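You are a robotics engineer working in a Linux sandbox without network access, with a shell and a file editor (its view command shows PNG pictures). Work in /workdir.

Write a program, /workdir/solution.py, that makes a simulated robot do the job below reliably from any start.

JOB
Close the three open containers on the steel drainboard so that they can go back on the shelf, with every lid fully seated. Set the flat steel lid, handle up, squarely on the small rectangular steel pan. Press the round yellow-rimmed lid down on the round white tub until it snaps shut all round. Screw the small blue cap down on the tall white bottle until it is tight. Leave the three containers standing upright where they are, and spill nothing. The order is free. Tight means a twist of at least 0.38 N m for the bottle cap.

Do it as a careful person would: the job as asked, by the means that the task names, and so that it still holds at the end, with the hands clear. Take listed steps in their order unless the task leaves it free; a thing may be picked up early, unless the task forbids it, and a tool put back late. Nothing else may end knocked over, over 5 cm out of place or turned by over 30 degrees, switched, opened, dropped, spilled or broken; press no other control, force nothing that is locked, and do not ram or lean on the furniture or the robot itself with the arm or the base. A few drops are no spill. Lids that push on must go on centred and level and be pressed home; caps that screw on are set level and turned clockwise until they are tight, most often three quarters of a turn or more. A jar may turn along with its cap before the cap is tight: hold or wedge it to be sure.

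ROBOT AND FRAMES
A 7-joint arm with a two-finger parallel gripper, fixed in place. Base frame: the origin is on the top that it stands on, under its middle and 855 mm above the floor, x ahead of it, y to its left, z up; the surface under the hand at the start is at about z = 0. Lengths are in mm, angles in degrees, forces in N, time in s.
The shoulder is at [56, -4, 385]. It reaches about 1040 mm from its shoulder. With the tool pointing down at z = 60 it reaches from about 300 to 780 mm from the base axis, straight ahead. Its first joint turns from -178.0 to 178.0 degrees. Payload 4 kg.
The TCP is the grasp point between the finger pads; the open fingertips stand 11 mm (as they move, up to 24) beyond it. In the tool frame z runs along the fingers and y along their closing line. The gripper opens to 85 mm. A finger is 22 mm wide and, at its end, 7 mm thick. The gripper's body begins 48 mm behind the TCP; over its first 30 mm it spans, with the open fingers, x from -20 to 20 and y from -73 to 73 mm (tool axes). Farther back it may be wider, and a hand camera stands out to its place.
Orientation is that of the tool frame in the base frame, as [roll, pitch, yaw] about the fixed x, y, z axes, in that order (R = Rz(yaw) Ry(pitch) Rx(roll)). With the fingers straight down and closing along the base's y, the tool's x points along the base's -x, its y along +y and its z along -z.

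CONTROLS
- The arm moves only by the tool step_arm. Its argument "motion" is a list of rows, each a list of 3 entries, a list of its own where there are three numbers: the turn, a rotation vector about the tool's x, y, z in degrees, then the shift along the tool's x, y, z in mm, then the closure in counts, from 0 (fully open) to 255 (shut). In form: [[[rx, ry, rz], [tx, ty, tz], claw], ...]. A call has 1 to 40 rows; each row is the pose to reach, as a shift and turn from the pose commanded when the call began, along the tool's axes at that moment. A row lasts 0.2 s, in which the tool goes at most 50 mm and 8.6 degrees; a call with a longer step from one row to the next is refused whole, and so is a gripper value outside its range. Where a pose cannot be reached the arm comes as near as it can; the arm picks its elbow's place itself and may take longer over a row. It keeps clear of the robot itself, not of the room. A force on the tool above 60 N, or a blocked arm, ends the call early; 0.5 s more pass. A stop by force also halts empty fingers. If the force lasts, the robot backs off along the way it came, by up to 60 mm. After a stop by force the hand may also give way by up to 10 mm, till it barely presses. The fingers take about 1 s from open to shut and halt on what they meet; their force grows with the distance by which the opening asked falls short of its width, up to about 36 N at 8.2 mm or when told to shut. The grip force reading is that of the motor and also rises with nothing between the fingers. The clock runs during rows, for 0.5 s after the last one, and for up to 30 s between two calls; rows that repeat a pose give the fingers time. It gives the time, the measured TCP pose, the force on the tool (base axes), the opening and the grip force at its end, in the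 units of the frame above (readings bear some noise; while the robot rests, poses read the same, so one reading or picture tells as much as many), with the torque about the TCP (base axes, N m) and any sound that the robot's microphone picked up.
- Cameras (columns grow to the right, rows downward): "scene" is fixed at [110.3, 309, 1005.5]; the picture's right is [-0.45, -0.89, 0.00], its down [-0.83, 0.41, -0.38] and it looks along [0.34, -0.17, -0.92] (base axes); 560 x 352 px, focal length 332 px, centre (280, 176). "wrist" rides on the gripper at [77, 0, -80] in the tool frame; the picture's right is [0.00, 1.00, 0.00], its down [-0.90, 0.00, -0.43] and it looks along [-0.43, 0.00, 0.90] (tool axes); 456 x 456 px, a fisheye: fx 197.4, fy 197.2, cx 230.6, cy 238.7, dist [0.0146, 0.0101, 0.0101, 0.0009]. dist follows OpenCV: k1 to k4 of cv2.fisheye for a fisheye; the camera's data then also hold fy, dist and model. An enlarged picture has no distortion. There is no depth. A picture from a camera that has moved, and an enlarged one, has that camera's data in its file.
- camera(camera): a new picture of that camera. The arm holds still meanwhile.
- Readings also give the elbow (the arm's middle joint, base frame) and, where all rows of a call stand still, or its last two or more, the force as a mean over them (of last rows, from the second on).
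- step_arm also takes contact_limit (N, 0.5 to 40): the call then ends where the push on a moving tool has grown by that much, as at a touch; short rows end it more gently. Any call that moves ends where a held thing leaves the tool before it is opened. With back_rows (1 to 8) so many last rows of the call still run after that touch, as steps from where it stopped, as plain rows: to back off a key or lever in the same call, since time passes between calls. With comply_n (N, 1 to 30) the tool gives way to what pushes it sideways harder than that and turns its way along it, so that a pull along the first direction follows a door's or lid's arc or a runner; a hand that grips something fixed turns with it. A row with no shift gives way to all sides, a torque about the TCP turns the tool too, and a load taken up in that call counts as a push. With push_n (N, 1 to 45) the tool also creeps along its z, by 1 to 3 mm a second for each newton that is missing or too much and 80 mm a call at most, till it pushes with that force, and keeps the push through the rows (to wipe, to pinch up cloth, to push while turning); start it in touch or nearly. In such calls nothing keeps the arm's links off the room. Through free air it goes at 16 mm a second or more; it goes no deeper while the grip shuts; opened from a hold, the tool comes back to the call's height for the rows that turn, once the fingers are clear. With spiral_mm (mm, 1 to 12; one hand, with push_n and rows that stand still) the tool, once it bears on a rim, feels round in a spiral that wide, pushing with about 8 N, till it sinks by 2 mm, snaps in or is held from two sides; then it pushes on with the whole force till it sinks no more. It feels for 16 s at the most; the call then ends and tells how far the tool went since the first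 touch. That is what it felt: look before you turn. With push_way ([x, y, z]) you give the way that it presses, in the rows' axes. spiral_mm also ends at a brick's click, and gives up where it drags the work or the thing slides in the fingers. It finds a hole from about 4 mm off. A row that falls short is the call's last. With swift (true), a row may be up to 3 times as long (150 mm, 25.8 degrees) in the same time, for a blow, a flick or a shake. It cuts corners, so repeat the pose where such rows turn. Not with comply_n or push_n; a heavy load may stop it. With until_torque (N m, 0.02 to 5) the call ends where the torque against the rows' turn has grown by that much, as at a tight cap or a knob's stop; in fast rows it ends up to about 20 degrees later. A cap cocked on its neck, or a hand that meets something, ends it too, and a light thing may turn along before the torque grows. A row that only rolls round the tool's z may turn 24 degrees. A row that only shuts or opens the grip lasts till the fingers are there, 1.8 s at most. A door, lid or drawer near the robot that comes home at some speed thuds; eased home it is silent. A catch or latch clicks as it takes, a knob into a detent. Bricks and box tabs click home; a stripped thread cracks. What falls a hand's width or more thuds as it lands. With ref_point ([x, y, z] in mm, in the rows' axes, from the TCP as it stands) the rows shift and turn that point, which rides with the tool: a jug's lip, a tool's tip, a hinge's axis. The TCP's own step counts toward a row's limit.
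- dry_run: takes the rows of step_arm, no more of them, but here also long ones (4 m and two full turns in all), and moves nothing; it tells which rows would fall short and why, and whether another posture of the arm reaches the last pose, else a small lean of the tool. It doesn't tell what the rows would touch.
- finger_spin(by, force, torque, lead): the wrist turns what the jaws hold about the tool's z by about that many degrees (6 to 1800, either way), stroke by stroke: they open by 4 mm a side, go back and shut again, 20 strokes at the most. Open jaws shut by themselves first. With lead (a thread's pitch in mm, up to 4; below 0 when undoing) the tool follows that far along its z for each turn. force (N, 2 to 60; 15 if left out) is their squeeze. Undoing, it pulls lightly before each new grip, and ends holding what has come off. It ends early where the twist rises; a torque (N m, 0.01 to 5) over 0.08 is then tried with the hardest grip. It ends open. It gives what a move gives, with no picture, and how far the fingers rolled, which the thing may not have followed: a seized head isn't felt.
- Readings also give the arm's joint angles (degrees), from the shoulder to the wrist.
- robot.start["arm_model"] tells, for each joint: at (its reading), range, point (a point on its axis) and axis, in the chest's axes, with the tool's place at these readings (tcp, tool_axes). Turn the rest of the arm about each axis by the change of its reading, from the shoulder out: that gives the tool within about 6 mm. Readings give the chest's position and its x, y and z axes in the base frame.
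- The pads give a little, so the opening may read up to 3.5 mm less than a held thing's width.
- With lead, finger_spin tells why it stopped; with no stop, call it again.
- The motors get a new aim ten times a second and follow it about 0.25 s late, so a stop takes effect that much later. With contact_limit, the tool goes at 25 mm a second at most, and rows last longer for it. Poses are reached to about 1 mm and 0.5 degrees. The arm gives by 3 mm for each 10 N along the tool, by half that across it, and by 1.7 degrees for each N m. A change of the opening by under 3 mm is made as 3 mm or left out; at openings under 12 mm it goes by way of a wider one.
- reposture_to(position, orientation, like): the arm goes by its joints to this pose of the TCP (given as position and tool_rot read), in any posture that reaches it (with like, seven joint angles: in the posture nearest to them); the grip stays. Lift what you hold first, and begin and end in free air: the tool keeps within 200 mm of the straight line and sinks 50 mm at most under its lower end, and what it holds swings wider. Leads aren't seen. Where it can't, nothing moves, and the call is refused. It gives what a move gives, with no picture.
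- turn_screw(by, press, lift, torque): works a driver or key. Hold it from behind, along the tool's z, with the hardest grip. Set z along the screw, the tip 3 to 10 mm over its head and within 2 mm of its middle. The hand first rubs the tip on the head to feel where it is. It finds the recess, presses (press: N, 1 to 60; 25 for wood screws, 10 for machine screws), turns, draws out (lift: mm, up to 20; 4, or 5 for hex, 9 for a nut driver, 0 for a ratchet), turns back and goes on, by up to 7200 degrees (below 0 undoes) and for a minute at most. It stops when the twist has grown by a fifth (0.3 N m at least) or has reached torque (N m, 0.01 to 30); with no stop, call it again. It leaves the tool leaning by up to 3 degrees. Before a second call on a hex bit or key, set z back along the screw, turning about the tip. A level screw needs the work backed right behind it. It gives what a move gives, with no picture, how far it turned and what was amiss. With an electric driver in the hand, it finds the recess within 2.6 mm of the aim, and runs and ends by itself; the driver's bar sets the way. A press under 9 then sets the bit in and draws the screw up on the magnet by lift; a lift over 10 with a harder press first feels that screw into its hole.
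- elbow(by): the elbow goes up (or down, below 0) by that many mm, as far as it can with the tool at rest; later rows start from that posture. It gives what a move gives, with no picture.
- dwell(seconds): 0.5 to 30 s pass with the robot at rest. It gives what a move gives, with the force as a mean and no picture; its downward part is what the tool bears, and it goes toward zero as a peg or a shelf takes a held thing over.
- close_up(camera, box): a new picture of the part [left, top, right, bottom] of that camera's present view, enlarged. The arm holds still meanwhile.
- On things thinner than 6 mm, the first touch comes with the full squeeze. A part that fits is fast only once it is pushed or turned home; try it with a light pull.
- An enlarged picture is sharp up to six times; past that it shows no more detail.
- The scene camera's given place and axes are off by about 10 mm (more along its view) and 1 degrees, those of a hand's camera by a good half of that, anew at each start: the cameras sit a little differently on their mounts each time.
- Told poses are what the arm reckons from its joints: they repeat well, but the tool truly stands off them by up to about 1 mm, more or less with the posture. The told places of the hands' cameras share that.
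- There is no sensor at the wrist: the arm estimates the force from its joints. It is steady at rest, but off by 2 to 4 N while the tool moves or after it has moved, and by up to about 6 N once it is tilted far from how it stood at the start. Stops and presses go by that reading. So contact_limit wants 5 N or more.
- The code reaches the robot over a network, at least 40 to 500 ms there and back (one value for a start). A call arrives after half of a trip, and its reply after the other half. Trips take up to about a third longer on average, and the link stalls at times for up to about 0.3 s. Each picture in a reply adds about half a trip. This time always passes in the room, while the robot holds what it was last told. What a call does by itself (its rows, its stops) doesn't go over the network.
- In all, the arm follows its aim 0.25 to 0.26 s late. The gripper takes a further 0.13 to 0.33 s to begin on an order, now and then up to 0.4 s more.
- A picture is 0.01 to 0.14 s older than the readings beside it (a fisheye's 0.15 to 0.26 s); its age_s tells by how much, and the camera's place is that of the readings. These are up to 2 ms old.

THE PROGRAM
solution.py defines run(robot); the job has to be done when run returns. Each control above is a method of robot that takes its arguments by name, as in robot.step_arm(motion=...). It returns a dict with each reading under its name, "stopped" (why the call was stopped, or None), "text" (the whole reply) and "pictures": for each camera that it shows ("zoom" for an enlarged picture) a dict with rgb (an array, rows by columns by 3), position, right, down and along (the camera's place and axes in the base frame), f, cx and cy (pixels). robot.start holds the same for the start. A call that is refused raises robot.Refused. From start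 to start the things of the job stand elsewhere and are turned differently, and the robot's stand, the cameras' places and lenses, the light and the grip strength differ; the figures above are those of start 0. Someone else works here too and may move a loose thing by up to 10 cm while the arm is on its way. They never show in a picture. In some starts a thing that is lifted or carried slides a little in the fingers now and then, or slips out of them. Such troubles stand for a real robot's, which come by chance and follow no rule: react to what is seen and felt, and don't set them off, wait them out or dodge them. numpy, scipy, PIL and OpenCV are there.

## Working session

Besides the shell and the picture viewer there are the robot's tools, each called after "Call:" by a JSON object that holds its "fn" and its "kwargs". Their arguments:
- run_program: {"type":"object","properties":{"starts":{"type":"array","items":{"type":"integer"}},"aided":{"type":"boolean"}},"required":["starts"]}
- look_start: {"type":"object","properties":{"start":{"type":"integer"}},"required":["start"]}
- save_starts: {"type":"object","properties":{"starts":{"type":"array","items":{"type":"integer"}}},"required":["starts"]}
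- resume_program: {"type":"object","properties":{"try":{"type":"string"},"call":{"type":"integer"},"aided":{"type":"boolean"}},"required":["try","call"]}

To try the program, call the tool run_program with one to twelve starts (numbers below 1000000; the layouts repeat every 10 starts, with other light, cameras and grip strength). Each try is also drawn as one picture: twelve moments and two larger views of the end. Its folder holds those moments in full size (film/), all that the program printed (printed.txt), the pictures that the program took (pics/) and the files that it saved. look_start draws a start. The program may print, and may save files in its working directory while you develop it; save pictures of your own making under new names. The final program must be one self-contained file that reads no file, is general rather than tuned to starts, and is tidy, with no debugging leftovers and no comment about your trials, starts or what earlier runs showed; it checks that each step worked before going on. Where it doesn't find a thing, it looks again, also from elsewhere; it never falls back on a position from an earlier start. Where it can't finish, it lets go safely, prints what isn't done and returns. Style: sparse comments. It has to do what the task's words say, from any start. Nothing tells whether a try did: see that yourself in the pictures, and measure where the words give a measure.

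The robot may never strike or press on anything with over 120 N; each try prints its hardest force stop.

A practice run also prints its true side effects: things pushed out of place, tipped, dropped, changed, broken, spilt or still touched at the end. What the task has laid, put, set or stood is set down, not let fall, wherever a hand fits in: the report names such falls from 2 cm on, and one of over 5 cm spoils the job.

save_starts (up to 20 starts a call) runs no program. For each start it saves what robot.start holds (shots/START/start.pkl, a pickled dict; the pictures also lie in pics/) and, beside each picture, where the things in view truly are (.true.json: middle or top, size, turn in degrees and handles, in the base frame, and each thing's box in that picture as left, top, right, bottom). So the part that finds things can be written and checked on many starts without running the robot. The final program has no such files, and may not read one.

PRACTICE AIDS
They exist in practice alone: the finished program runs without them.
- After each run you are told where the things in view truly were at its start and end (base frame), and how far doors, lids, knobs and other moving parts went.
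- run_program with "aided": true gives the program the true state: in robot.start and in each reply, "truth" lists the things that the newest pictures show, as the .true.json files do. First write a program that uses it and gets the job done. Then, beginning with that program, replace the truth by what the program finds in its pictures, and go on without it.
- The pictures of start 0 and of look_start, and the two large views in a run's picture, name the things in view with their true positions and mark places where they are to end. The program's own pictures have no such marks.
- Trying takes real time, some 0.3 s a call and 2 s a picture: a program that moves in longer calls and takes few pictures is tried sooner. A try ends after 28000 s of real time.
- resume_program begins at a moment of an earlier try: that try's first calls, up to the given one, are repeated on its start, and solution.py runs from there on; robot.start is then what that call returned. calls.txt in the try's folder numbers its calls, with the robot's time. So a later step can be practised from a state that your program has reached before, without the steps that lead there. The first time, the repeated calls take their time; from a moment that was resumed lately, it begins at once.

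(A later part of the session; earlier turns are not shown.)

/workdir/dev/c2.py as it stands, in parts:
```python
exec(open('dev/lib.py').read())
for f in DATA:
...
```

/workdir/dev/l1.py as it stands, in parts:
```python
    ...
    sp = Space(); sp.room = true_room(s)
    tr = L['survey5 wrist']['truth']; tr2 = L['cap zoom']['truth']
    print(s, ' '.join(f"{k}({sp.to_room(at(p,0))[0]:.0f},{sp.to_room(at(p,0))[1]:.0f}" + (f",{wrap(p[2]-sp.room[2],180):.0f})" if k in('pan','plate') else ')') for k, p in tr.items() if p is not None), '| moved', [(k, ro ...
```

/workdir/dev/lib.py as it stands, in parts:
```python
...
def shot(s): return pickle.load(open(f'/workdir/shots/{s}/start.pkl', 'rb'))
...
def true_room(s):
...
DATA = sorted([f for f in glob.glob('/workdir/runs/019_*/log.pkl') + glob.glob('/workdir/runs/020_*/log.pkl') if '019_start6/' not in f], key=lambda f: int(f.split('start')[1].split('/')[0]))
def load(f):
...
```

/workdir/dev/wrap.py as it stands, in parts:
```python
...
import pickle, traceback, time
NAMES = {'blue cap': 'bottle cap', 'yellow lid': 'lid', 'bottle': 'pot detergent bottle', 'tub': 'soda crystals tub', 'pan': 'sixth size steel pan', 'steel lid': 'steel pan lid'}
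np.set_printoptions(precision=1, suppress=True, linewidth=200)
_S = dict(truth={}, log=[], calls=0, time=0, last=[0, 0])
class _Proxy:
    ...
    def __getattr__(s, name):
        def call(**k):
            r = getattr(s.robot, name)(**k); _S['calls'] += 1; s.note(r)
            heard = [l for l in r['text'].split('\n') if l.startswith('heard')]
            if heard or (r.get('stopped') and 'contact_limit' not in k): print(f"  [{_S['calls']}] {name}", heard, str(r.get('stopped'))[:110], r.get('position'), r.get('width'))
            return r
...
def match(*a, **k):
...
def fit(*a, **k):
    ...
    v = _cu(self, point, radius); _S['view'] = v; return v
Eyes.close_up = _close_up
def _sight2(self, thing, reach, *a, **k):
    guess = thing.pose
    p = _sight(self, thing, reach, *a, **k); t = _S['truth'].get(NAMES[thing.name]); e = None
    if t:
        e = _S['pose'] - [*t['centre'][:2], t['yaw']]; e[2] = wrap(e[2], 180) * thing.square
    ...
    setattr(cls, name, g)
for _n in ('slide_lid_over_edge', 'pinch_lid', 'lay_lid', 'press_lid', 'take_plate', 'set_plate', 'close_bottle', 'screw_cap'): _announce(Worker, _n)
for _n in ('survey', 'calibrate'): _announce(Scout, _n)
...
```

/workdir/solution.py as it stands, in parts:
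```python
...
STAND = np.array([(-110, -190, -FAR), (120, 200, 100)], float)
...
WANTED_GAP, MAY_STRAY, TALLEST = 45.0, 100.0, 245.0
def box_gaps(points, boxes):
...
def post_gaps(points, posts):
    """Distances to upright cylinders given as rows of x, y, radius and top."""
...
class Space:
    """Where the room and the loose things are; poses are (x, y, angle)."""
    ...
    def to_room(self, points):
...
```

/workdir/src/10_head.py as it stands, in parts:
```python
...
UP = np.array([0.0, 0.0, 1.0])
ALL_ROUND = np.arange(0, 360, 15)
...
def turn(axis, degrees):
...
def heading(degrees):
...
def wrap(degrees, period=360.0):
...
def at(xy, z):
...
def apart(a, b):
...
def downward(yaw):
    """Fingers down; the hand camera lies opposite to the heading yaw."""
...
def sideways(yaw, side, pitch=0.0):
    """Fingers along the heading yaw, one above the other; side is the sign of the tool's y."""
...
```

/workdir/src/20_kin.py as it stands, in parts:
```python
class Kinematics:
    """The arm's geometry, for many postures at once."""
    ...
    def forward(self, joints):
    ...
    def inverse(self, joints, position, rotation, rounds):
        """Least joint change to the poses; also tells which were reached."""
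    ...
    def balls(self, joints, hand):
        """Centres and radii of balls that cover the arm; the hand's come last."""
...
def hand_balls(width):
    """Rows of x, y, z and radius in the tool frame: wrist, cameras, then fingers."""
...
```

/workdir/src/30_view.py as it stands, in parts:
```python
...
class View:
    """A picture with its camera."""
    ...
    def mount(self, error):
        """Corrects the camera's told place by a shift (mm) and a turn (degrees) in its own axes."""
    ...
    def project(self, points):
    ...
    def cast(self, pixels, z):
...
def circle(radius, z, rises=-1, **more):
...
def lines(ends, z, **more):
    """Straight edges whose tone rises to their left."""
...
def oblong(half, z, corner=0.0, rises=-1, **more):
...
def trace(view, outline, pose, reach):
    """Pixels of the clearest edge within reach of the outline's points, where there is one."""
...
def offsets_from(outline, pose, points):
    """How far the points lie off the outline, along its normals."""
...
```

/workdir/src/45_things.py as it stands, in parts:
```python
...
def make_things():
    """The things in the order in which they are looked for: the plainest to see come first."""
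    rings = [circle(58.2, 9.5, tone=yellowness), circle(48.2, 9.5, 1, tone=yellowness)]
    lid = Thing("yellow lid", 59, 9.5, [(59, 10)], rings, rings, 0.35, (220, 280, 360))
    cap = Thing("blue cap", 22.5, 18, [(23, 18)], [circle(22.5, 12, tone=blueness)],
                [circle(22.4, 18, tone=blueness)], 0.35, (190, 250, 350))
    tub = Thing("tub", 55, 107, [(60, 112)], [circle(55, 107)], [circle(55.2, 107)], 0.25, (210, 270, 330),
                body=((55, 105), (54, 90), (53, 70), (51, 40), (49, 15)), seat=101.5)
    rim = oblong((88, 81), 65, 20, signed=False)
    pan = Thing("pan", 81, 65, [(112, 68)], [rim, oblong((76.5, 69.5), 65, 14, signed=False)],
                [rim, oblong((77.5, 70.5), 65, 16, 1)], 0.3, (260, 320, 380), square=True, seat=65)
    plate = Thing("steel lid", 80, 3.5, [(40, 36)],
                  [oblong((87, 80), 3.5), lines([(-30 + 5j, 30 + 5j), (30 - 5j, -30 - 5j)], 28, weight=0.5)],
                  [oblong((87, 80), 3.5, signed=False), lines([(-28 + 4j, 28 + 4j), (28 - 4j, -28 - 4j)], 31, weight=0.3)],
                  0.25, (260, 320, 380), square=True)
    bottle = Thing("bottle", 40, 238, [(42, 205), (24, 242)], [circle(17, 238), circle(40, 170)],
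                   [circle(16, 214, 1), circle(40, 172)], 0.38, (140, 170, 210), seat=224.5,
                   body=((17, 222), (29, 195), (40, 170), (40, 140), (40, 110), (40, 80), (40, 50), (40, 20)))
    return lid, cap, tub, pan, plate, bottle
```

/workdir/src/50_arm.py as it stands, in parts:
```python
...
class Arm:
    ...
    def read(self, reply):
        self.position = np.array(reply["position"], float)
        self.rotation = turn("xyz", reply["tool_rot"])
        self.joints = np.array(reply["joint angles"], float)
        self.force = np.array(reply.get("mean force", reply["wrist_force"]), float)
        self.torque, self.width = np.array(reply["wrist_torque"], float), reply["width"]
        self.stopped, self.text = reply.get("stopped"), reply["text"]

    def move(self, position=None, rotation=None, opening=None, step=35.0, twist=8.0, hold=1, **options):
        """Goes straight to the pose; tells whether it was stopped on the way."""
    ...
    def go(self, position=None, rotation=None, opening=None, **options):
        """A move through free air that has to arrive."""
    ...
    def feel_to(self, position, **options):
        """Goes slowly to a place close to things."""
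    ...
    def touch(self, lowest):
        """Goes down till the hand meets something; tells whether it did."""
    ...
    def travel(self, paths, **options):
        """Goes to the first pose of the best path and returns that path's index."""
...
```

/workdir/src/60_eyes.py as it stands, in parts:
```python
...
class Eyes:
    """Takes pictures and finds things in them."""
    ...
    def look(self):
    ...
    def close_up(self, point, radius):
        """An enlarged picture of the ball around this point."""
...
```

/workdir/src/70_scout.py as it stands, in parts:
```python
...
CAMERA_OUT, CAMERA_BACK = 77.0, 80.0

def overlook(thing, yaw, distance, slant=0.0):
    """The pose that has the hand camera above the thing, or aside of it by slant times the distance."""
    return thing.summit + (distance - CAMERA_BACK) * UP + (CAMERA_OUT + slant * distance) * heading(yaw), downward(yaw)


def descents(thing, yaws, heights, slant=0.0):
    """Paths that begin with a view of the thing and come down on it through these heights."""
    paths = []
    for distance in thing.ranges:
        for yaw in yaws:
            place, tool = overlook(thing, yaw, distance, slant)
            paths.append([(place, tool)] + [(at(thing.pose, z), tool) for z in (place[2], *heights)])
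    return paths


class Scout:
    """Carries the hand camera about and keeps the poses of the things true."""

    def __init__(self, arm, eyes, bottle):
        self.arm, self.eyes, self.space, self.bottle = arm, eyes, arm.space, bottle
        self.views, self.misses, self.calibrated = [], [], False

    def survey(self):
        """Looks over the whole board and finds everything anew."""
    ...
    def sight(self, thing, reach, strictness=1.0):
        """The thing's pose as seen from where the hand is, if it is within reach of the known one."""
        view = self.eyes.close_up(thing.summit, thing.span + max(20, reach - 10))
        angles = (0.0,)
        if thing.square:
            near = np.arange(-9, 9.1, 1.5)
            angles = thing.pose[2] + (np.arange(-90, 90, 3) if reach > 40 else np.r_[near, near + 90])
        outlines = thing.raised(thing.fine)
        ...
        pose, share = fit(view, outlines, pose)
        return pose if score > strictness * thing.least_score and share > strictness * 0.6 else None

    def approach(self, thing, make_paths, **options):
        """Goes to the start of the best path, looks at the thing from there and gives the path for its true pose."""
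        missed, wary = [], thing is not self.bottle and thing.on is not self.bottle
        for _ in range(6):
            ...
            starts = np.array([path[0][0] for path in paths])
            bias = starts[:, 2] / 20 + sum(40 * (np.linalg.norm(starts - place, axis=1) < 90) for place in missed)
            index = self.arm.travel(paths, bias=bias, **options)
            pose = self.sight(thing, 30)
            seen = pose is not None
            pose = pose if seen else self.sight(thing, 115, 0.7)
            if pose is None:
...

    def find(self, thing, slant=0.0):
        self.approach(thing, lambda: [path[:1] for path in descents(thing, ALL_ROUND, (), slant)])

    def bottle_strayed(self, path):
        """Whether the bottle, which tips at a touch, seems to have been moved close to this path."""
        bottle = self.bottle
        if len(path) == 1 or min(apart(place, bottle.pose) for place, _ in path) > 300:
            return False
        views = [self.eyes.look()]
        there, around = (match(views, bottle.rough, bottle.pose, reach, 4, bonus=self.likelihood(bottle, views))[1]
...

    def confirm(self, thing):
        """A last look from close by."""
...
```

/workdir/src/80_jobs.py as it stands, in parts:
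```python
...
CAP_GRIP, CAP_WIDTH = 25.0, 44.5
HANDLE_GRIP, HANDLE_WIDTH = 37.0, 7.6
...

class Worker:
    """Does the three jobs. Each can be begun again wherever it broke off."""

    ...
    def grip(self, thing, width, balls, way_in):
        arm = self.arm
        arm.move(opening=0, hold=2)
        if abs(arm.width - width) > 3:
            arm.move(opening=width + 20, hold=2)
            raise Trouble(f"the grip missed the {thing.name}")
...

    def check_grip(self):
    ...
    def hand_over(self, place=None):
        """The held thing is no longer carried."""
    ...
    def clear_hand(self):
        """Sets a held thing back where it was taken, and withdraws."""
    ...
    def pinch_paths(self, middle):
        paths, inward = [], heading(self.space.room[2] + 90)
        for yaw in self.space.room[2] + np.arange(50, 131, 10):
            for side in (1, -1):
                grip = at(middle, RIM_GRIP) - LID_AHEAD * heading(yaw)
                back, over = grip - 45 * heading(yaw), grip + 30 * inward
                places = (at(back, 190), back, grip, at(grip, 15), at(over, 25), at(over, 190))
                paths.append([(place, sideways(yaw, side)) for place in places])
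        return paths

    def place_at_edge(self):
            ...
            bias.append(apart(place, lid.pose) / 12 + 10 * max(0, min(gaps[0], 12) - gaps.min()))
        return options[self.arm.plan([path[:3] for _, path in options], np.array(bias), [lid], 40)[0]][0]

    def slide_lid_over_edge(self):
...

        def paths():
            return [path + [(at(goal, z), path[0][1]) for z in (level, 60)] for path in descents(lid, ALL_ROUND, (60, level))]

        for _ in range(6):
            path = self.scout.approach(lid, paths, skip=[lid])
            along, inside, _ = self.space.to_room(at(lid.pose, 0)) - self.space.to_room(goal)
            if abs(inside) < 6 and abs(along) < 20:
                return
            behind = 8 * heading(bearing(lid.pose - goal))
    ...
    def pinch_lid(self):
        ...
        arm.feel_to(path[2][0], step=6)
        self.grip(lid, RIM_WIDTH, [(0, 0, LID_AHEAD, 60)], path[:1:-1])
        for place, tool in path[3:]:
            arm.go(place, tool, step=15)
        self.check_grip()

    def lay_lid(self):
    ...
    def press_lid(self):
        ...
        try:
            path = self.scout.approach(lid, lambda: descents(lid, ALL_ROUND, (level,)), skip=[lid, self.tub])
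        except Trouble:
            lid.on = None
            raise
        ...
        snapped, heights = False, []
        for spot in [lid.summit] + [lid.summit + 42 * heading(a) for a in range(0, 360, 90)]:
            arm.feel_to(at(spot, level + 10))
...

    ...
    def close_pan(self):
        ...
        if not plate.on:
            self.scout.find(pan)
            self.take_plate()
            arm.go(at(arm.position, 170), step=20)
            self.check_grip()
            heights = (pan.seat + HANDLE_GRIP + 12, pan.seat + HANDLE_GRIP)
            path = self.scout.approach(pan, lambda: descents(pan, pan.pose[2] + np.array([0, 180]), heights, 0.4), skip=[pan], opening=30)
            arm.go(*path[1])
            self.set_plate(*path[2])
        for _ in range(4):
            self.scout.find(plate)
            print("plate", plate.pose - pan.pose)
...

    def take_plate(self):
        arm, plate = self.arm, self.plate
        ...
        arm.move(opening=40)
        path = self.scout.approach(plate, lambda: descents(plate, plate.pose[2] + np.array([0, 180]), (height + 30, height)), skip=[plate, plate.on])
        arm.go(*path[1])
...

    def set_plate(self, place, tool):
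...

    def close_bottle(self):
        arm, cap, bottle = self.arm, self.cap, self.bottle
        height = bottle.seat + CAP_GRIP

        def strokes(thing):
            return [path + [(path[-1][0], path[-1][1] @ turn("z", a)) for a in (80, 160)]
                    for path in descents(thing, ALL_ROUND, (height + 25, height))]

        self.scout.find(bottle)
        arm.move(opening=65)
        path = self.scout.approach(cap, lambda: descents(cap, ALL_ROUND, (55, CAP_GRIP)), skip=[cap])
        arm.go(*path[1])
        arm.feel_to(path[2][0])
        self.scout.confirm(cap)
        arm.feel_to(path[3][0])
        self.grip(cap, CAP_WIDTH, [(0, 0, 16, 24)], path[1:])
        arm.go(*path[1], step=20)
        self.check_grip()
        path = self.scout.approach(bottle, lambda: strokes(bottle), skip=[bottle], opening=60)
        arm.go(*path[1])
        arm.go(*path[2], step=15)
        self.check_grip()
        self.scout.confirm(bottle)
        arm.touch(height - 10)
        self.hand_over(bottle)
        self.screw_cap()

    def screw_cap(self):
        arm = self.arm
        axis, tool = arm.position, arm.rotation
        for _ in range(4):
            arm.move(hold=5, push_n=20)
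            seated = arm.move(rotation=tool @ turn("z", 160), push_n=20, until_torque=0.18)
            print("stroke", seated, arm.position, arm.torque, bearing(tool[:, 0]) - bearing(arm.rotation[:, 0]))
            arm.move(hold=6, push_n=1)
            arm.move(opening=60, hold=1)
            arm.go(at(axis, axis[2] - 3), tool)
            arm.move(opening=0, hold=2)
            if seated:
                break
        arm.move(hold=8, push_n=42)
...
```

```bash
cd /workdir && grep -n "" runs/022_start0/printed.txt | cut -c1-150 | sed -n '88,106p'; cat > dev/v1.py <<'E'
# usage: v1.py log.pkl out.png index... : draws logged sights with the true outlines
exec(open('dev/lib.py').read())
NAMES = {'blue cap': 'bottle cap', 'yellow lid': 'lid', 'bottle': 'pot detergent bottle', 'tub': 'soda crystals tub', 'pan': 'sixth size steel pan', 'steel lid': 'steel pan lid'}
log = pickle.load(open(sys.argv[1], 'rb')); T = {t.name: t for t in make_things()}; ims = []
for c in map(int, sys.argv[3:]):
    e = [x for x in log if x['call'] == c][0]; v = View(e['pic']).mount(e['error']); t = T[e['name']]; tr = e['truth'][NAMES[e['name']]]
    k = 440 / v.rgb.shape[0]; im = cv2.resize(v.rgb.astype(np.uint8), None, fx=k, fy=k)
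    for o in t.fine:
        o = replace(o, z=o.z + e['foot']); pose = np.array([*tr['centre'][:2], tr['yaw']])
        p = complex(*pose[:2]) + o.points[::3] * np.exp(1j * np.radians(pose[2]))
        for q in v.project(np.column_stack([p.real, p.imag, 0 * p.real + o.z])): cv2.circle(im, tuple(np.int32((q + .5) * k)), 0, (0, 255, 0), 2)
        for q in trace(v, o, pose, 2.5): cv2.circle(im, tuple(np.int32((q + .5) * k)), 0, (255, 0, 0), 1)
    ims.append(cv2.resize(im, (440, 440)))
while len(ims) % 3 and len(ims) > 3: ims.append(0 * ims[0])
Image.fromarray(np.vstack([np.hstack(ims[i:i + 3]) for i in range(0, len(ims), 3)])).save(sys.argv[2])
E
python dev/v1.py runs/022_start0/log.pkl pics/v.png 71 883 624
```

```text
88:Trouble: no room for the arm
89:[640] t990 survey
90:  [687] t1067 sight pan r30 ok sc 0.44 sh 0.91 err [-0.5 -0.4 -0. ] z 33.0 tilt 0 cam 245
91:[687] t1067 take_plate
92:  [694] t1076 sight steel lid r30 ok sc 0.36 sh 0.92 err [ 0.  -0.3 -0. ] z 18.0 tilt 0 cam 183
93:  [697] t1083 sight steel lid r12 ok sc 0.37 sh 0.86 err [-0.5 -0.4  0.3] z 18.0 tilt 0 cam 67
94:Trouble: no room for the arm
95:[708] t1107 survey
96:  [757] t1184 sight pan r30 ok sc 0.44 sh 0.90 err [-0.5 -0.1 -0.1] z 33.0 tilt 0 cam 245
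97:[757] t1184 take_plate
98:  [764] t1193 sight steel lid r30 ok sc 0.36 sh 0.61 err [-0.1 -1.6  0.1] z 18.0 tilt 0 cam 184
99:  [767] t1200 sight steel lid r12 ok sc 0.37 sh 0.85 err [-1.1 -0.5  0.1] z 18.0 tilt 0 cam 67
100:  [770] step_arm [] stopped in row 8: the held thing left the tool; the commanded pose is now the measured one [304.5, 370.7, 169.5] 0.0
101:Trouble: the arm was stopped: stopped in row 8: the held thing left the tool; the commanded pose is now the measured one
102:[774] t1214 survey
103:  [813] t1272 sight pan r30 ok sc 0.43 sh 0.91 err [-0.6 -0.  -0. ] z 33.0 tilt 0 cam 245
104:[813] t1272 take_plate
105:  [818] t1280 sight steel lid r30 ok sc 0.36 sh 0.70 err [-0.5 -2.2 -0.1] z 18.0 tilt 0 cam 183
106:  [823] t1289 sight steel lid r12 ok sc 0.38 sh 0.85 err [-1.3 -0.7  0.2] z 18.0 tilt 0 cam 67
```

View /workdir/pics/v.png

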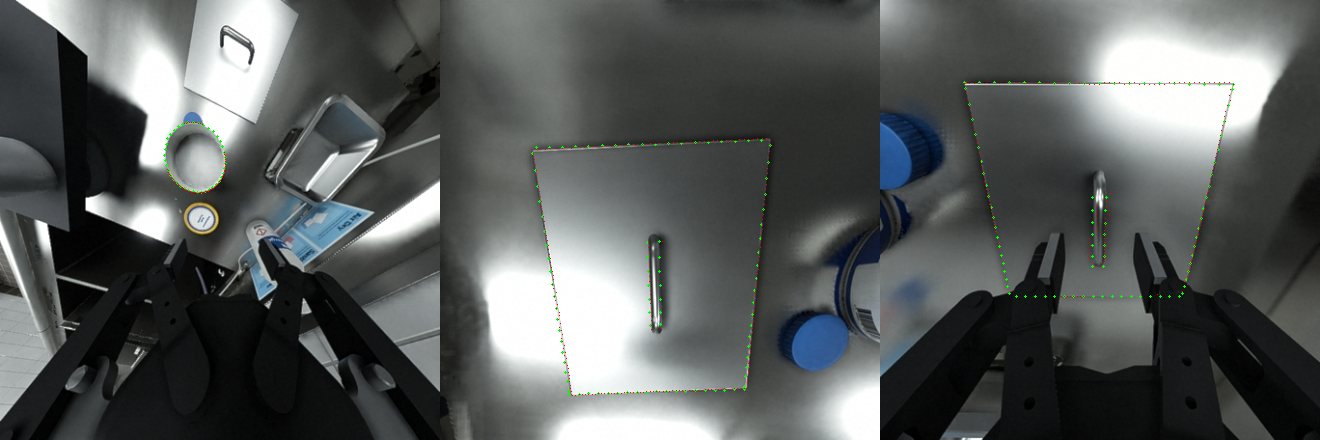

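```bash
cd /workdir
cat > dev/o1.py <<'E'
exec(open('dev/lib.py').read())
T = {t.name: t for t in make_things()}
for key, name, variants in [('plate', 'steel lid', dict(uns=[oblong((87, 80), 3.5, signed=False)], sig=[oblong((87, 80), 3.5)])),
                            ('pan', 'pan', dict(out=[oblong((88, 81), 65, 20, signed=False)], inn=[oblong((77.5, 70.5), 65, 16, 1)]))]:
    for vn, o in variants.items():
        D = []
        for f in DATA:
            s, L, view, eyes = load(f); v = view(key + ' zoom', False); tr = L[key + ' zoom']['truth'][key]
            pts = v.cast(trace(v, o[0], tr, 3.5), o[0].z); d = offsets_from(o[0], tr, pts) * (-1 if vn != 'inn' else 1)
            loc = (pts[:, 0] + 1j * pts[:, 1] - complex(*tr[:2])) * np.exp(-1j * np.radians(tr[2]))
            ends = np.abs(loc.real) / 87 > np.abs(loc.imag) / 80
            D.append([np.median(d[ends]), np.median(d[~ends]), len(d) / len(o[0].points), np.median(np.abs(d - np.median(d)))])
        print(key, vn, np.mean(D, 0), np.std(D, 0))
E
python dev/o1.py; cat > dev/o2.py <<'E'
exec(open('dev/lib.py').read())
log = pickle.load(open('runs/022_start0/log.pkl', 'rb')); T = {t.name: t for t in make_things()}
for e in log:
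    if e['name'] == 'steel lid' and e['reach'] == 30:
        v = View(e['pic']).mount(e['error']); t = e['truth']['steel pan lid']; tr = np.array([*t['centre'][:2], t['yaw']]); out = []
        for o in (oblong((87, 80), 3.5, signed=False), oblong((87, 80), 3.5), oblong((88, 81), 3.5, signed=False), oblong((88, 81), 3.5)):
            p, sc = match([v], [o], tr + [5.3, 3.3, 0], 30, 1.5, tr[2] + np.arange(-4, 4, 1.5)); q, sh = fit(v, [o], p); out.append(np.r_[q - tr, sc, sh])
        print(*out)
    if e['name'] == 'tub' and e['reach'] > 30:
        v = View(e['pic']).mount(e['error']); t = e['truth']['soda crystals tub']; tr = np.array([*t['centre'][:2], 0])
        for step in (1.5, 2.5):
            for reach in (8, 115):
                p, sc = match([v], T['tub'].fine, tr + [.4, .3, 0], reach, step); print(step, reach, p - tr, round(sc, 2), fit(v, T['tub'].fine, p)[1])
E
python dev/o2.py
```

```text
plate uns [-0.06 -0.11  0.98  0.62] [0.21 0.21 0.03 0.24]
plate sig [-0.1  -0.15  0.97  0.61] [0.22 0.23 0.03 0.24]
pan out [-0.39 -0.23  0.95  0.58] [0.25 0.33 0.03 0.26]
pan inn [0.12 0.28 0.93 0.47] [0.47 0.24 0.03 0.21]
1.5 8 [-1.1  0.3  0. ] 0.16 0.5333333333333333
1.5 115 [-97.1  46.8   0. ] 0.24 0.25833333333333336
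2.5 8 [0.4 0.3 0. ] 0.12 0.5166666666666667
2.5 115 [-99.6  47.8   0. ] 0.3 0.25833333333333336
1.5 8 [-1.1  0.3  0. ] 0.13 0.5583333333333333
1.5 115 [19.9 99.3  0. ] 0.23 0.18333333333333332
2.5 8 [2.9 2.8 0. ] 0.1 0.5
2.5 115 [ 22.9 100.3   0. ] 0.28 0.16666666666666666
[ 0.22 -0.36  0.36  0.42  0.98] [ 0.24 -0.53  0.42  0.46  0.98] [ 1.36 -1.56  0.36  0.36  0.5 ] [-0.54 -1.84  0.63  0.32  0.48]
[ 0.03 -0.27 -0.03  0.41  0.99] [ 0.06 -0.41 -0.    0.46  0.98] [ 1.05 -1.42 -0.12  0.36  0.52] [-0.55 -1.7   0.04  0.32  0.49]
[-0.32 -0.37 -0.02  0.42  0.98] [-0.3  -0.47  0.    0.46  0.97] [ 0.8  -1.63  0.08  0.36  0.76] [-0.93 -1.73  0.01  0.33  0.49]
[-0.7  -0.86 -0.01  0.4   0.99] [-0.68 -1.01  0.01  0.46  0.98] [-1.24 -2.51  0.07  0.35  0.56] [-1.65 -0.03  0.07  0.33  0.49]
[ 0.3  -1.11  0.65  0.4   0.98] [ 0.31 -1.23  0.67  0.44  0.99] [ 1.29 -2.45  0.66  0.36  0.55] [-0.66 -0.26  0.69  0.32  0.49]
[-0.07 -0.79  0.26  0.41  0.98] [-0.07 -0.9   0.28  0.46  0.98] [ 1.01 -1.95  0.26  0.34  0.75] [-0.68 -2.14  0.32  0.33  0.48]
```

```bash
cd /workdir && python - <<'E'
exec(open('dev/lib.py').read())
ims=[]; prof=[]
for f in DATA:
    s, L, view, eyes = load(f); v = view('tub zoom', False); tr = L['tub zoom']['truth']['tub']
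    if s in (0,1,3,7,8,16): ims.append(cv2.resize(v.rgb.astype(np.uint8),(300,300)))
log = pickle.load(open('runs/022_start0/log.pkl', 'rb'))
for e in log:
    if e['name']=='tub' and e['reach']==30 and len(ims)<8 and e['call'] not in (76,): ims.append(cv2.resize(e['pic']['rgb'],(300,300)))
Image.fromarray(np.vstack([np.hstack(ims[:4]),np.hstack(ims[4:8])])).save('pics/v.png')
E
grep "sight tub" runs/022_start0/printed.txt | cut -c1-100 | tail -6
```

```text
  [77] t127 sight tub r115 FAIL sc 0.28 sh 0.14 err [ 20.7 100.5   0. ] z 54.0 tilt 0 cam 237
  [127] t204 sight tub r30 ok sc 0.43 sh 0.85 err [-0.1  0.5  0. ] z 54.0 tilt 0 cam 237
  [273] t413 sight tub r30 ok sc 0.40 sh 0.82 err [-0.1  0.4  0. ] z 54.0 tilt 0 cam 237
  [387] t579 sight tub r30 ok sc 0.40 sh 0.82 err [-0.1  0.2  0. ] z 54.0 tilt 0 cam 237
  [465] t696 sight tub r30 ok sc 0.40 sh 0.81 err [-0.1  0.   0. ] z 54.0 tilt 0 cam 237
  [544] t810 sight tub r30 ok sc 0.42 sh 0.87 err [-0.1  0.5  0. ] z 54.0 tilt 0 cam 237
```

View /workdir/pics/v.png

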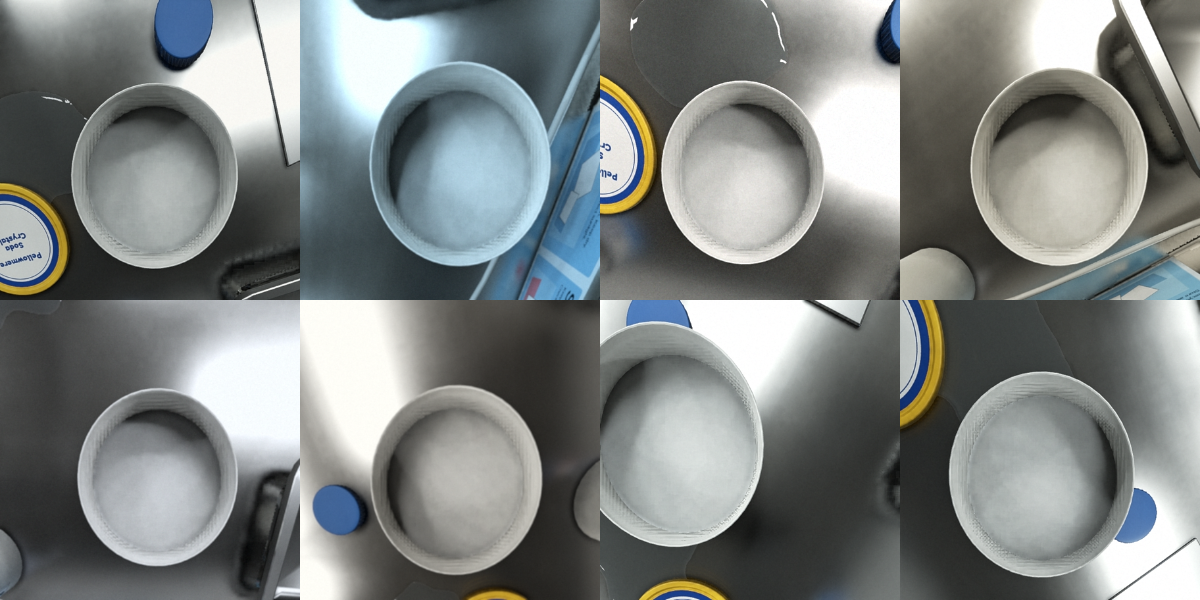

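```bash
cd /workdir && cat > dev/o3.py <<'E'
exec(open('dev/lib.py').read())
O = [circle(55.2, 107, signed=False)]; A = []; W = []
for f in DATA:
    s, L, view, eyes = load(f); v = view('tub zoom', False); tr = L['tub zoom']['truth']['tub'] * (1, 1, 0)
    p, sc = match([v], O, tr + [5.3, 3.3, 0], 30, 1.5); q, sh = fit(v, O, p); A.append([*(q - tr)[:2], sc, sh])
    v = view('tub wrist', False); p, sc = match([v], O, tr + [65.3, 33.3, 0], 115, 2.5); q, sh = fit(v, O, p)
    p2, sc2 = match([v], O, tr + [65.3, 33.3, 0], 115, 2.5, bonus=lambda z: -2. * (np.abs(z - complex(*tr[:2])) < 15))
    W.append([apart(q, tr), sc, sh, sc2, fit(v, O, p2)[1]])
A = np.array(A); print(A.mean(0), A.std(0), A.min(0)); W = np.array(W); print(W.min(0), W.max(0))
log = pickle.load(open('runs/022_start0/log.pkl', 'rb'))
for e in log:
    if e['name'] == 'tub' and e['reach'] > 30:
        v = View(e['pic']).mount(e['error']); t = e['truth']['soda crystals tub']; tr = np.array([*t['centre'][:2], 0])
        for step in (1.5, 2.5):
            p, sc = match([v], O, e['guess'], 115, step); print(step, p - tr, round(sc, 2), fit(v, O, p)[1], e['pic']['f'], v.rgb.shape)
E
python dev/o3.py
```

```text
[ 0.07 -0.32  0.54  0.96] [0.42 0.44 0.01 0.02] [-0.54 -1.08  0.51  0.92]
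[0.33 0.49 0.72 0.21 0.15] [1.54 0.53 0.95 0.32 0.41]
1.5 [ 1.56 -1.93  0.  ] 0.49 0.8916666666666667 106.3 (456, 456, 3)
2.5 [ 2.06 -2.43  0.  ] 0.48 0.95 106.3 (456, 456, 3)
1.5 [ 1.56 -0.43  0.  ] 0.48 0.8583333333333333 106.3 (456, 456, 3)
2.5 [ 2.06 -2.43  0.  ] 0.48 0.9333333333333333 106.3 (456, 456, 3)
```

```bash
cd /workdir && python - <<'E'
p='/workdir/src/45_things.py'; s=open(p).read()
s=s.replace("[circle(55.2, 107)], 0.25, (210, 270, 330),\n                body","[circle(55.2, 107, signed=False)], 0.38,\n                (210, 270, 330), body")
s=s.replace('''                  [oblong((87, 80), 3.5, signed=False), lines([(-28 + 4j, 28 + 4j), (28 - 4j, -28 - 4j)], 31, weight=0.3)],
                  0.25, (260, 320, 380), square=True)''','''                  [oblong((87, 80), 3.5, signed=False)], 0.28, (240, 300, 360), square=True)''')
open(p,'w').write(s)

p='/workdir/src/70_scout.py'; s=open(p).read()
a=s.index('def overlook'); b=s.index('class Scout')
s=s[:a]+'''def overlook(thing, yaw, distance, aside=0.0):
    """The pose that has the hand camera at that distance above the thing, or somewhat aside of it."""
    return thing.summit + (distance - CAMERA_BACK) * UP + (CAMERA_OUT + aside) * heading(yaw), downward(yaw)


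def descents(thing, heights, yaws=ALL_ROUND):
    """Paths that begin with a view of the thing and come down on it through these heights."""
    views = [overlook(thing, yaw, distance) for distance in thing.ranges for yaw in yaws]
    return [[(place, tool)] + [(at(thing.pose, z), tool) for z in (place[2], *heights)] for place, tool in views]


'''+s[b:]
s=s.replace('''        view = self.eyes.close_up(thing.summit, thing.span + max(20, reach - 10))
''','''        view = self.eyes.look() if reach > 40 else self.eyes.close_up(thing.summit, thing.span + 20)
''').replace('''        return pose if score > strictness * thing.least_score and share > strictness * 0.6 else None
''','''        if score > strictness * thing.least_score and share > strictness * 0.65:
            return pose * (1, 1, thing.square)
''').replace('''def approach(self, thing, make_paths, **options):''','''def approach(self, thing, make_paths, bias=0.0, strictness=1.0, **options):''')
s=s.replace('''            bias = starts[:, 2] / 20 + sum(40 * (np.linalg.norm(starts - place, axis=1) < 90) for place in missed)
            index = self.arm.travel(paths, bias=bias, **options)
            pose = self.sight(thing, 30)
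''','''            shunned = sum(np.linalg.norm(starts - place, axis=1) < 90 for place in missed)
            index = self.arm.travel(paths, bias=bias + starts[:, 2] / 20 + 40 * shunned, **options)
            pose = self.sight(thing, 30, strictness)
''').replace("self.sight(thing, 115, 0.7)","self.sight(thing, 115, 0.7 * strictness)")
s=s.replace('''    def find(self, thing, slant=0.0):
        self.approach(thing, lambda: [path[:1] for path in descents(thing, ALL_ROUND, (), slant)])
''','''    def find(self, thing):
        self.approach(thing, lambda: [path[:1] for path in descents(thing, ())])
''').replace('''        bottle = self.bottle
        if len(path) == 1 or min(apart(place, bottle.pose) for place, _ in path) > 300:
            return False
''','''        bottle, hand = self.bottle, hand_balls(self.arm.opening)
        gaps = [post_gaps(place + hand[:, :3] @ tool.T, [(*bottle.pose[:2], bottle.radius + MAY_STRAY, bottle.top)])
                - hand[:, 3:] for place, tool in path]
        if len(path) == 1 or np.min(gaps) > 0:
            return False
''')
open(p,'w').write(s)

p='/workdir/src/80_jobs.py'; s=open(p).read()
s=s.replace('''        paths, inward = [], heading(self.space.room[2] + 90)
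''','''        paths = []
''').replace('''                back, over = grip - 45 * heading(yaw), grip + 30 * inward
                places = (at(back, 190), back, grip, at(grip, 15), at(over, 25), at(over, 190))
                paths.append([(place, sideways(yaw, side)) for place in places])
''','''                back = grip - 45 * heading(yaw)
                paths.append([(place, sideways(yaw, side)) for place in (at(back, 170), back, grip, at(grip, 170))])
''').replace("[path[:3] for _, path in options]","[path for _, path in options]")
s=s.replace('''path[:1:-1])
        for place, tool in path[3:]:
            arm.go(place, tool, step=15)
''','''path[:1:-1])
        arm.feel_to(at(arm.position, 15))
        arm.feel_to(at(arm.position + 45 * heading(self.space.room[2] + 90), 55))
        arm.go(at(arm.position, 150), step=15)
''')
s=s.replace("descents(lid, ALL_ROUND, (60, level))","descents(lid, (level,))")
s=s.replace('''        try:
            path = self.scout.approach(lid, lambda: descents(lid, ALL_ROUND, (level,)), skip=[lid, self.tub])
''','''
        def paths():
            return [path + [(path[-1][0] + radius * heading(a), path[-1][1]) for a in range(0, 360, 60)]
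                    for radius in (42, 20) for path in descents(lid, (level,), ALL_ROUND[::2])]

        try:
            path = self.scout.approach(lid, paths, np.repeat((0, 60), len(paths()) // 2), skip=[lid, self.tub])
''').replace("for spot in [lid.summit] + [lid.summit + 42 * heading(a) for a in range(0, 360, 90)]:","for spot, _ in path[2:]:")
a=s.index("            self.scout.find(pan)\n"); b=s.index("        for _ in range(4):\n            self.scout.find(plate)")
s=s[:a]+'''            self.scout.find(pan)
            self.take_plate()
            arm.feel_to(at(arm.position, 60))
            arm.go(at(arm.position, 140), step=15)
            self.check_grip()
            path = self.scout.approach(pan, self.ways_to_pan, strictness=0.5, skip=[pan], opening=30)
            arm.go(*path[1], step=20)
            self.set_plate(*path[2])
'''+s[b:]
s=s.replace('''    def take_plate(self):''','''    def ways_to_pan(self):
        """The held lid hides what is under it, so these paths begin beside the pan."""
        pan, paths = self.pan, []
        for distance in (160, 200, 300):
            for yaw in pan.pose[2] + ALL_ROUND:
                place, tool = overlook(pan, yaw, distance, 0.4 * distance - 20)
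                square = downward(yaw - wrap(yaw - pan.pose[2], 180))
                paths.append([(place, tool)] + [(at(pan.pose, z), square) for z in (place[2], pan.seat + HANDLE_GRIP + 12)])
        return paths

    def take_plate(self):''')
s=s.replace("descents(plate, plate.pose[2] + np.array([0, 180]), (height + 30, height))","descents(plate, (height + 30, height), plate.pose[2] + np.array([0, 180]))")
a=s.index("    def close_bottle"); b=s.index("    def screw_cap")
s=s[:a]+'''    def close_bottle(self):
        if not self.cap.on:
            self.scout.find(self.bottle)
            self.set_cap(self.take_cap())
        self.screw_cap()

    def take_cap(self):
        """Grips the cap, leaning away from a close neighbour if need be; gives the lean."""
        arm, cap, leans = self.arm, self.cap, (0, 25, -25)

        def paths():
            return [[(place, tool)] + [cap_grip(cap.pose, 0, tool, lean, back) for back in (place[2] - 25, 30, 0)]
                    for lean in leans for (place, tool), _ in descents(cap, ())]

        arm.move(opening=65)
        path = self.scout.approach(cap, paths, np.repeat(np.abs(leans), len(paths()) // 3), skip=[cap])
        arm.go(*path[1])
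        arm.feel_to(path[2][0])
        self.scout.confirm(cap)
        arm.feel_to(path[3][0])
        self.grip(cap, CAP_WIDTH, [(0, 0, 16, 24)], path[1:])
        arm.feel_to(path[2][0])
        arm.go(*path[1], step=15)
        self.check_grip()
        return round(np.degrees(np.arcsin(path[3][1][2, 0])))

    def set_cap(self, lean):
        arm, bottle = self.arm, self.bottle

        def paths():
            views = [path[0] for path in descents(bottle, ())]
            return [[view] + [cap_grip(bottle.pose, bottle.top + above, view[1], lean) for above in (25, 10, -12)] for view in views]

        path = self.scout.approach(bottle, paths, skip=[bottle], opening=60)
        arm.go(*path[1], step=20)
        arm.go(*path[2], step=15)
        self.check_grip()
        self.scout.confirm(bottle)
        arm.touch(path[3][0][2] - 8)
        self.check_grip()
        arm.move(opening=60, hold=2)
        self.hand_over(bottle)
        arm.move(arm.position + 35 * UP, step=8)

'''+s[b:]
s=s.replace('''        arm = self.arm
        axis, tool = arm.position, arm.rotation
        for _ in range(4):
''','''        arm, cap = self.arm, self.cap
        height = cap.foot + CAP_GRIP - 2

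        def paths():
            return [path + [(path[-1][0], path[-1][1] @ turn("z", a)) for a in (80, 160)] for path in descents(cap, (height + 30, height))]

        path = self.scout.approach(cap, paths, skip=[cap, self.bottle])
        arm.go(*path[1])
        arm.go(*path[2], step=15)
        arm.feel_to(path[3][0])
        arm.move(opening=0, hold=2)
        axis, tool = arm.position, arm.rotation
        for _ in range(4):
''').replace("at(axis, axis[2] - 3)","at(axis, axis[2] - 2)")
s=s.replace('''class Worker:''','''def cap_grip(place, foot, upright, lean, back=0.0):
    """The pose that holds the cap with its underside at that height, or lies so far back from it."""
    tool = upright @ turn("y", lean)
    return at(place, foot + 9 + abs(lean) / 10) - (CAP_GRIP - 9 + back) * tool[:, 2], tool


class Worker:''')
open(p,'w').write(s)
p='/workdir/dev/wrap.py'; s=open(p).read()
s=s.replace("if heard or (r.get('stopped') and 'contact_limit' not in k)","if heard or (r.get('stopped') and k.get('contact_limit', 9) > 6)").replace("'close_bottle', ","'take_cap', 'set_cap', ")
s=s.replace("Eyes.close_up = _close_up","Eyes.close_up = _close_up\n_look = Eyes.look\ndef _look2(self):\n    v = _look(self); _S['view'] = v; return v\nEyes.look = _look2")
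open(p,'w').write(s)
E
cat > dev/mock.py <<'E'
# kinematic mock: python dev/mock.py first last  (seed>=10 moves one thing)
exec(open('/workdir/dev/lib.py').read())
import io, contextlib, traceback
KEY = {'blue cap': 'cap', 'yellow lid': 'lid', 'bottle': 'bottle', 'tub': 'tub', 'pan': 'pan', 'steel lid': 'plate'}
LAY = {}
for f in DATA:
    s = int(f.split('start')[1].split('/')[0])
    if s % 10 not in LAY and s != 19: LAY[s % 10] = [e for e in pickle.load(open(f, 'rb'))['log'] if e['tag'] == 'survey5 wrist'][0]['truth']
class Mock:
    class Refused(Exception): pass
    def __init__(s, seed):
        s.start = shot(seed % 40); s.K = Kinematics(s.start); s.q = np.array(s.start['joint angles']); s.w = 85.; s.calls = 0; s.short = 0
        s.T = {k: np.array(v, float) for k, v in LAY[seed % 10].items()}; s.moved = None; s.hold = None
        sp = Space([]); sp.room = true_room(seed); rng = np.random.default_rng(seed)
        R = dict(cap=23, lid=59, bottle=42, tub=56, pan=100, plate=100)
        while seed >= 10:
            k = rng.choice(list(R)); p = s.T[k] + np.r_[heading(rng.uniform(0, 360))[:2] * rng.uniform(40, 100), 0]; x, y, _ = sp.to_room(at(p, 0))
            if x < 10 - R[k] and R[k] < y < 726 - R[k] and x > -690 + R[k] and box_gaps(at(p, 20), STAND[None])[0] > R[k] and all(apart(p, s.T[m]) > R[k] + R[m] for m in R if m != k):
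                s.T[k] = p; s.moved = k; break
    def reply(s, stopped=None):
        p, R = (a[0] for a in s.K.forward(s.q[None])[:2]); s.calls += 1
        return {'position': p, 'tool_rot': Rotation.from_matrix(R).as_euler('xyz', degrees=True), 'joint angles': s.q, 'wrist_force': [0, 0, 0], 'wrist_torque': [0, 0, .6], 'width': s.w, 'stopped': stopped, 'text': 'heard: snap'}
    def reposture_to(s, position, orientation, like): s.q = np.array(like); s.watch(); return s.reply()
    def watch(s):
        a = s.worker.arm
        if a.space.surveyed:
            c, r, _ = s.K.balls(s.q[None], hand_balls(s.w)); g = min(post_gaps(c[0], [(*s.T['bottle'][:2], 40, 185)]).min(1) - r); s.gap = min(getattr(s, 'gap', 999), g if s.worker.cap in a.space.things and not s.worker.cap.on else 999)
    def step_arm(s, motion, **k):
        p, R = (a[0] for a in s.K.forward(s.q[None])[:2])
        for rv, t, claw in motion:
            q, ok = s.K.inverse(s.q[None], (p + R @ t)[None], (R @ Rotation.from_rotvec(rv, degrees=True).as_matrix())[None], 6); s.q = q[0]; s.watch()
            if not ok[0]: s.short += 1; break
        s.w = max(85 * (1 - claw / 255), s.hold or 0)
        if s.w > (s.hold or 0): s.hold = None
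        if k.get('push_n') == 18: s.T['lid'][:2] += .9 * (R @ motion[-1][1])[:2]
        return s.reply('touch' if k.get('contact_limit') == 5 or 'until_torque' in k else None)
def trial(seed):
    robot = Mock(seed)
    def truth(t): return robot.T[KEY[t.name]] * (1, 1, t.square) if not t.on else t.on.pose.copy()
    Eyes.find_room = lambda self, v: setattr(self.space, 'room', true_room(seed)); Eyes.refine_room = lambda *a: 0
    Eyes.view = Eyes.look = lambda *a: 0
    def search(self):
        for t in self.space.things[::-1]: t.pose = truth(t)
        self.space.surveyed = True
    Scout.search = search; Scout.calibrate = lambda self, lid: setattr(self, 'calibrated', True)
    Scout.sight = lambda self, t, *a: truth(t); Scout.bottle_strayed = lambda *a: False
    def grip(self, thing, width, *a, **k): robot.hold = width; return GRIP(self, thing, width, *a, **k)
    Worker.grip = grip
    w = robot.worker = Worker(robot); t0 = time.time(); out = []
    for job in (w.close_tub, w.close_pan, w.close_bottle):
        try:
            w.clear_hand()
            if not w.space.surveyed: w.scout.survey()
            with contextlib.redirect_stdout(io.StringIO()): job()
        except Trouble as e:
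            out.append(f"{e} @ {[f.name for f in traceback.extract_tb(e.__traceback__)][1:]}"); w.held and w.hand_over()
    print(seed, robot.moved, 'calls', robot.calls, 'short', robot.short, 'bottle gap', round(robot.gap), 'cpu', round(time.time() - t0), out, flush=True)
GRIP = Worker.grip
for seed in (range(int(sys.argv[1]), int(sys.argv[2])) if len(sys.argv) == 3 else map(int, sys.argv[2:])): trial(seed)
E
export OMP_NUM_THREADS=1; (python dev/mock.py 0 5 > /tmp/a & python dev/mock.py 5 10 > /tmp/b; wait); cat /tmp/a /tmp/b
```

```text
0 None calls 180 short 0 bottle gap 54 cpu 18 []
1 None calls 189 short 0 bottle gap 37 cpu 19 []
2 None calls 184 short 0 bottle gap 45 cpu 19 []
3 None calls 176 short 0 bottle gap 25 cpu 16 []
4 None calls 174 short 0 bottle gap 20 cpu 18 []
5 None calls 174 short 1 bottle gap 35 cpu 17 []
6 None calls 185 short 0 bottle gap 43 cpu 19 []
7 None calls 176 short 0 bottle gap 20 cpu 18 []
8 None calls 182 short 0 bottle gap 30 cpu 17 []
9 None calls 188 short 0 bottle gap 22 cpu 15 []
```

```bash
cd /workdir; cat src/*.py dev/wrap.py > solution.py; export OMP_NUM_THREADS=1; (nohup python dev/mock.py 10 70 > /tmp/a 2>&1 &)
```

```text
(no output)
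```

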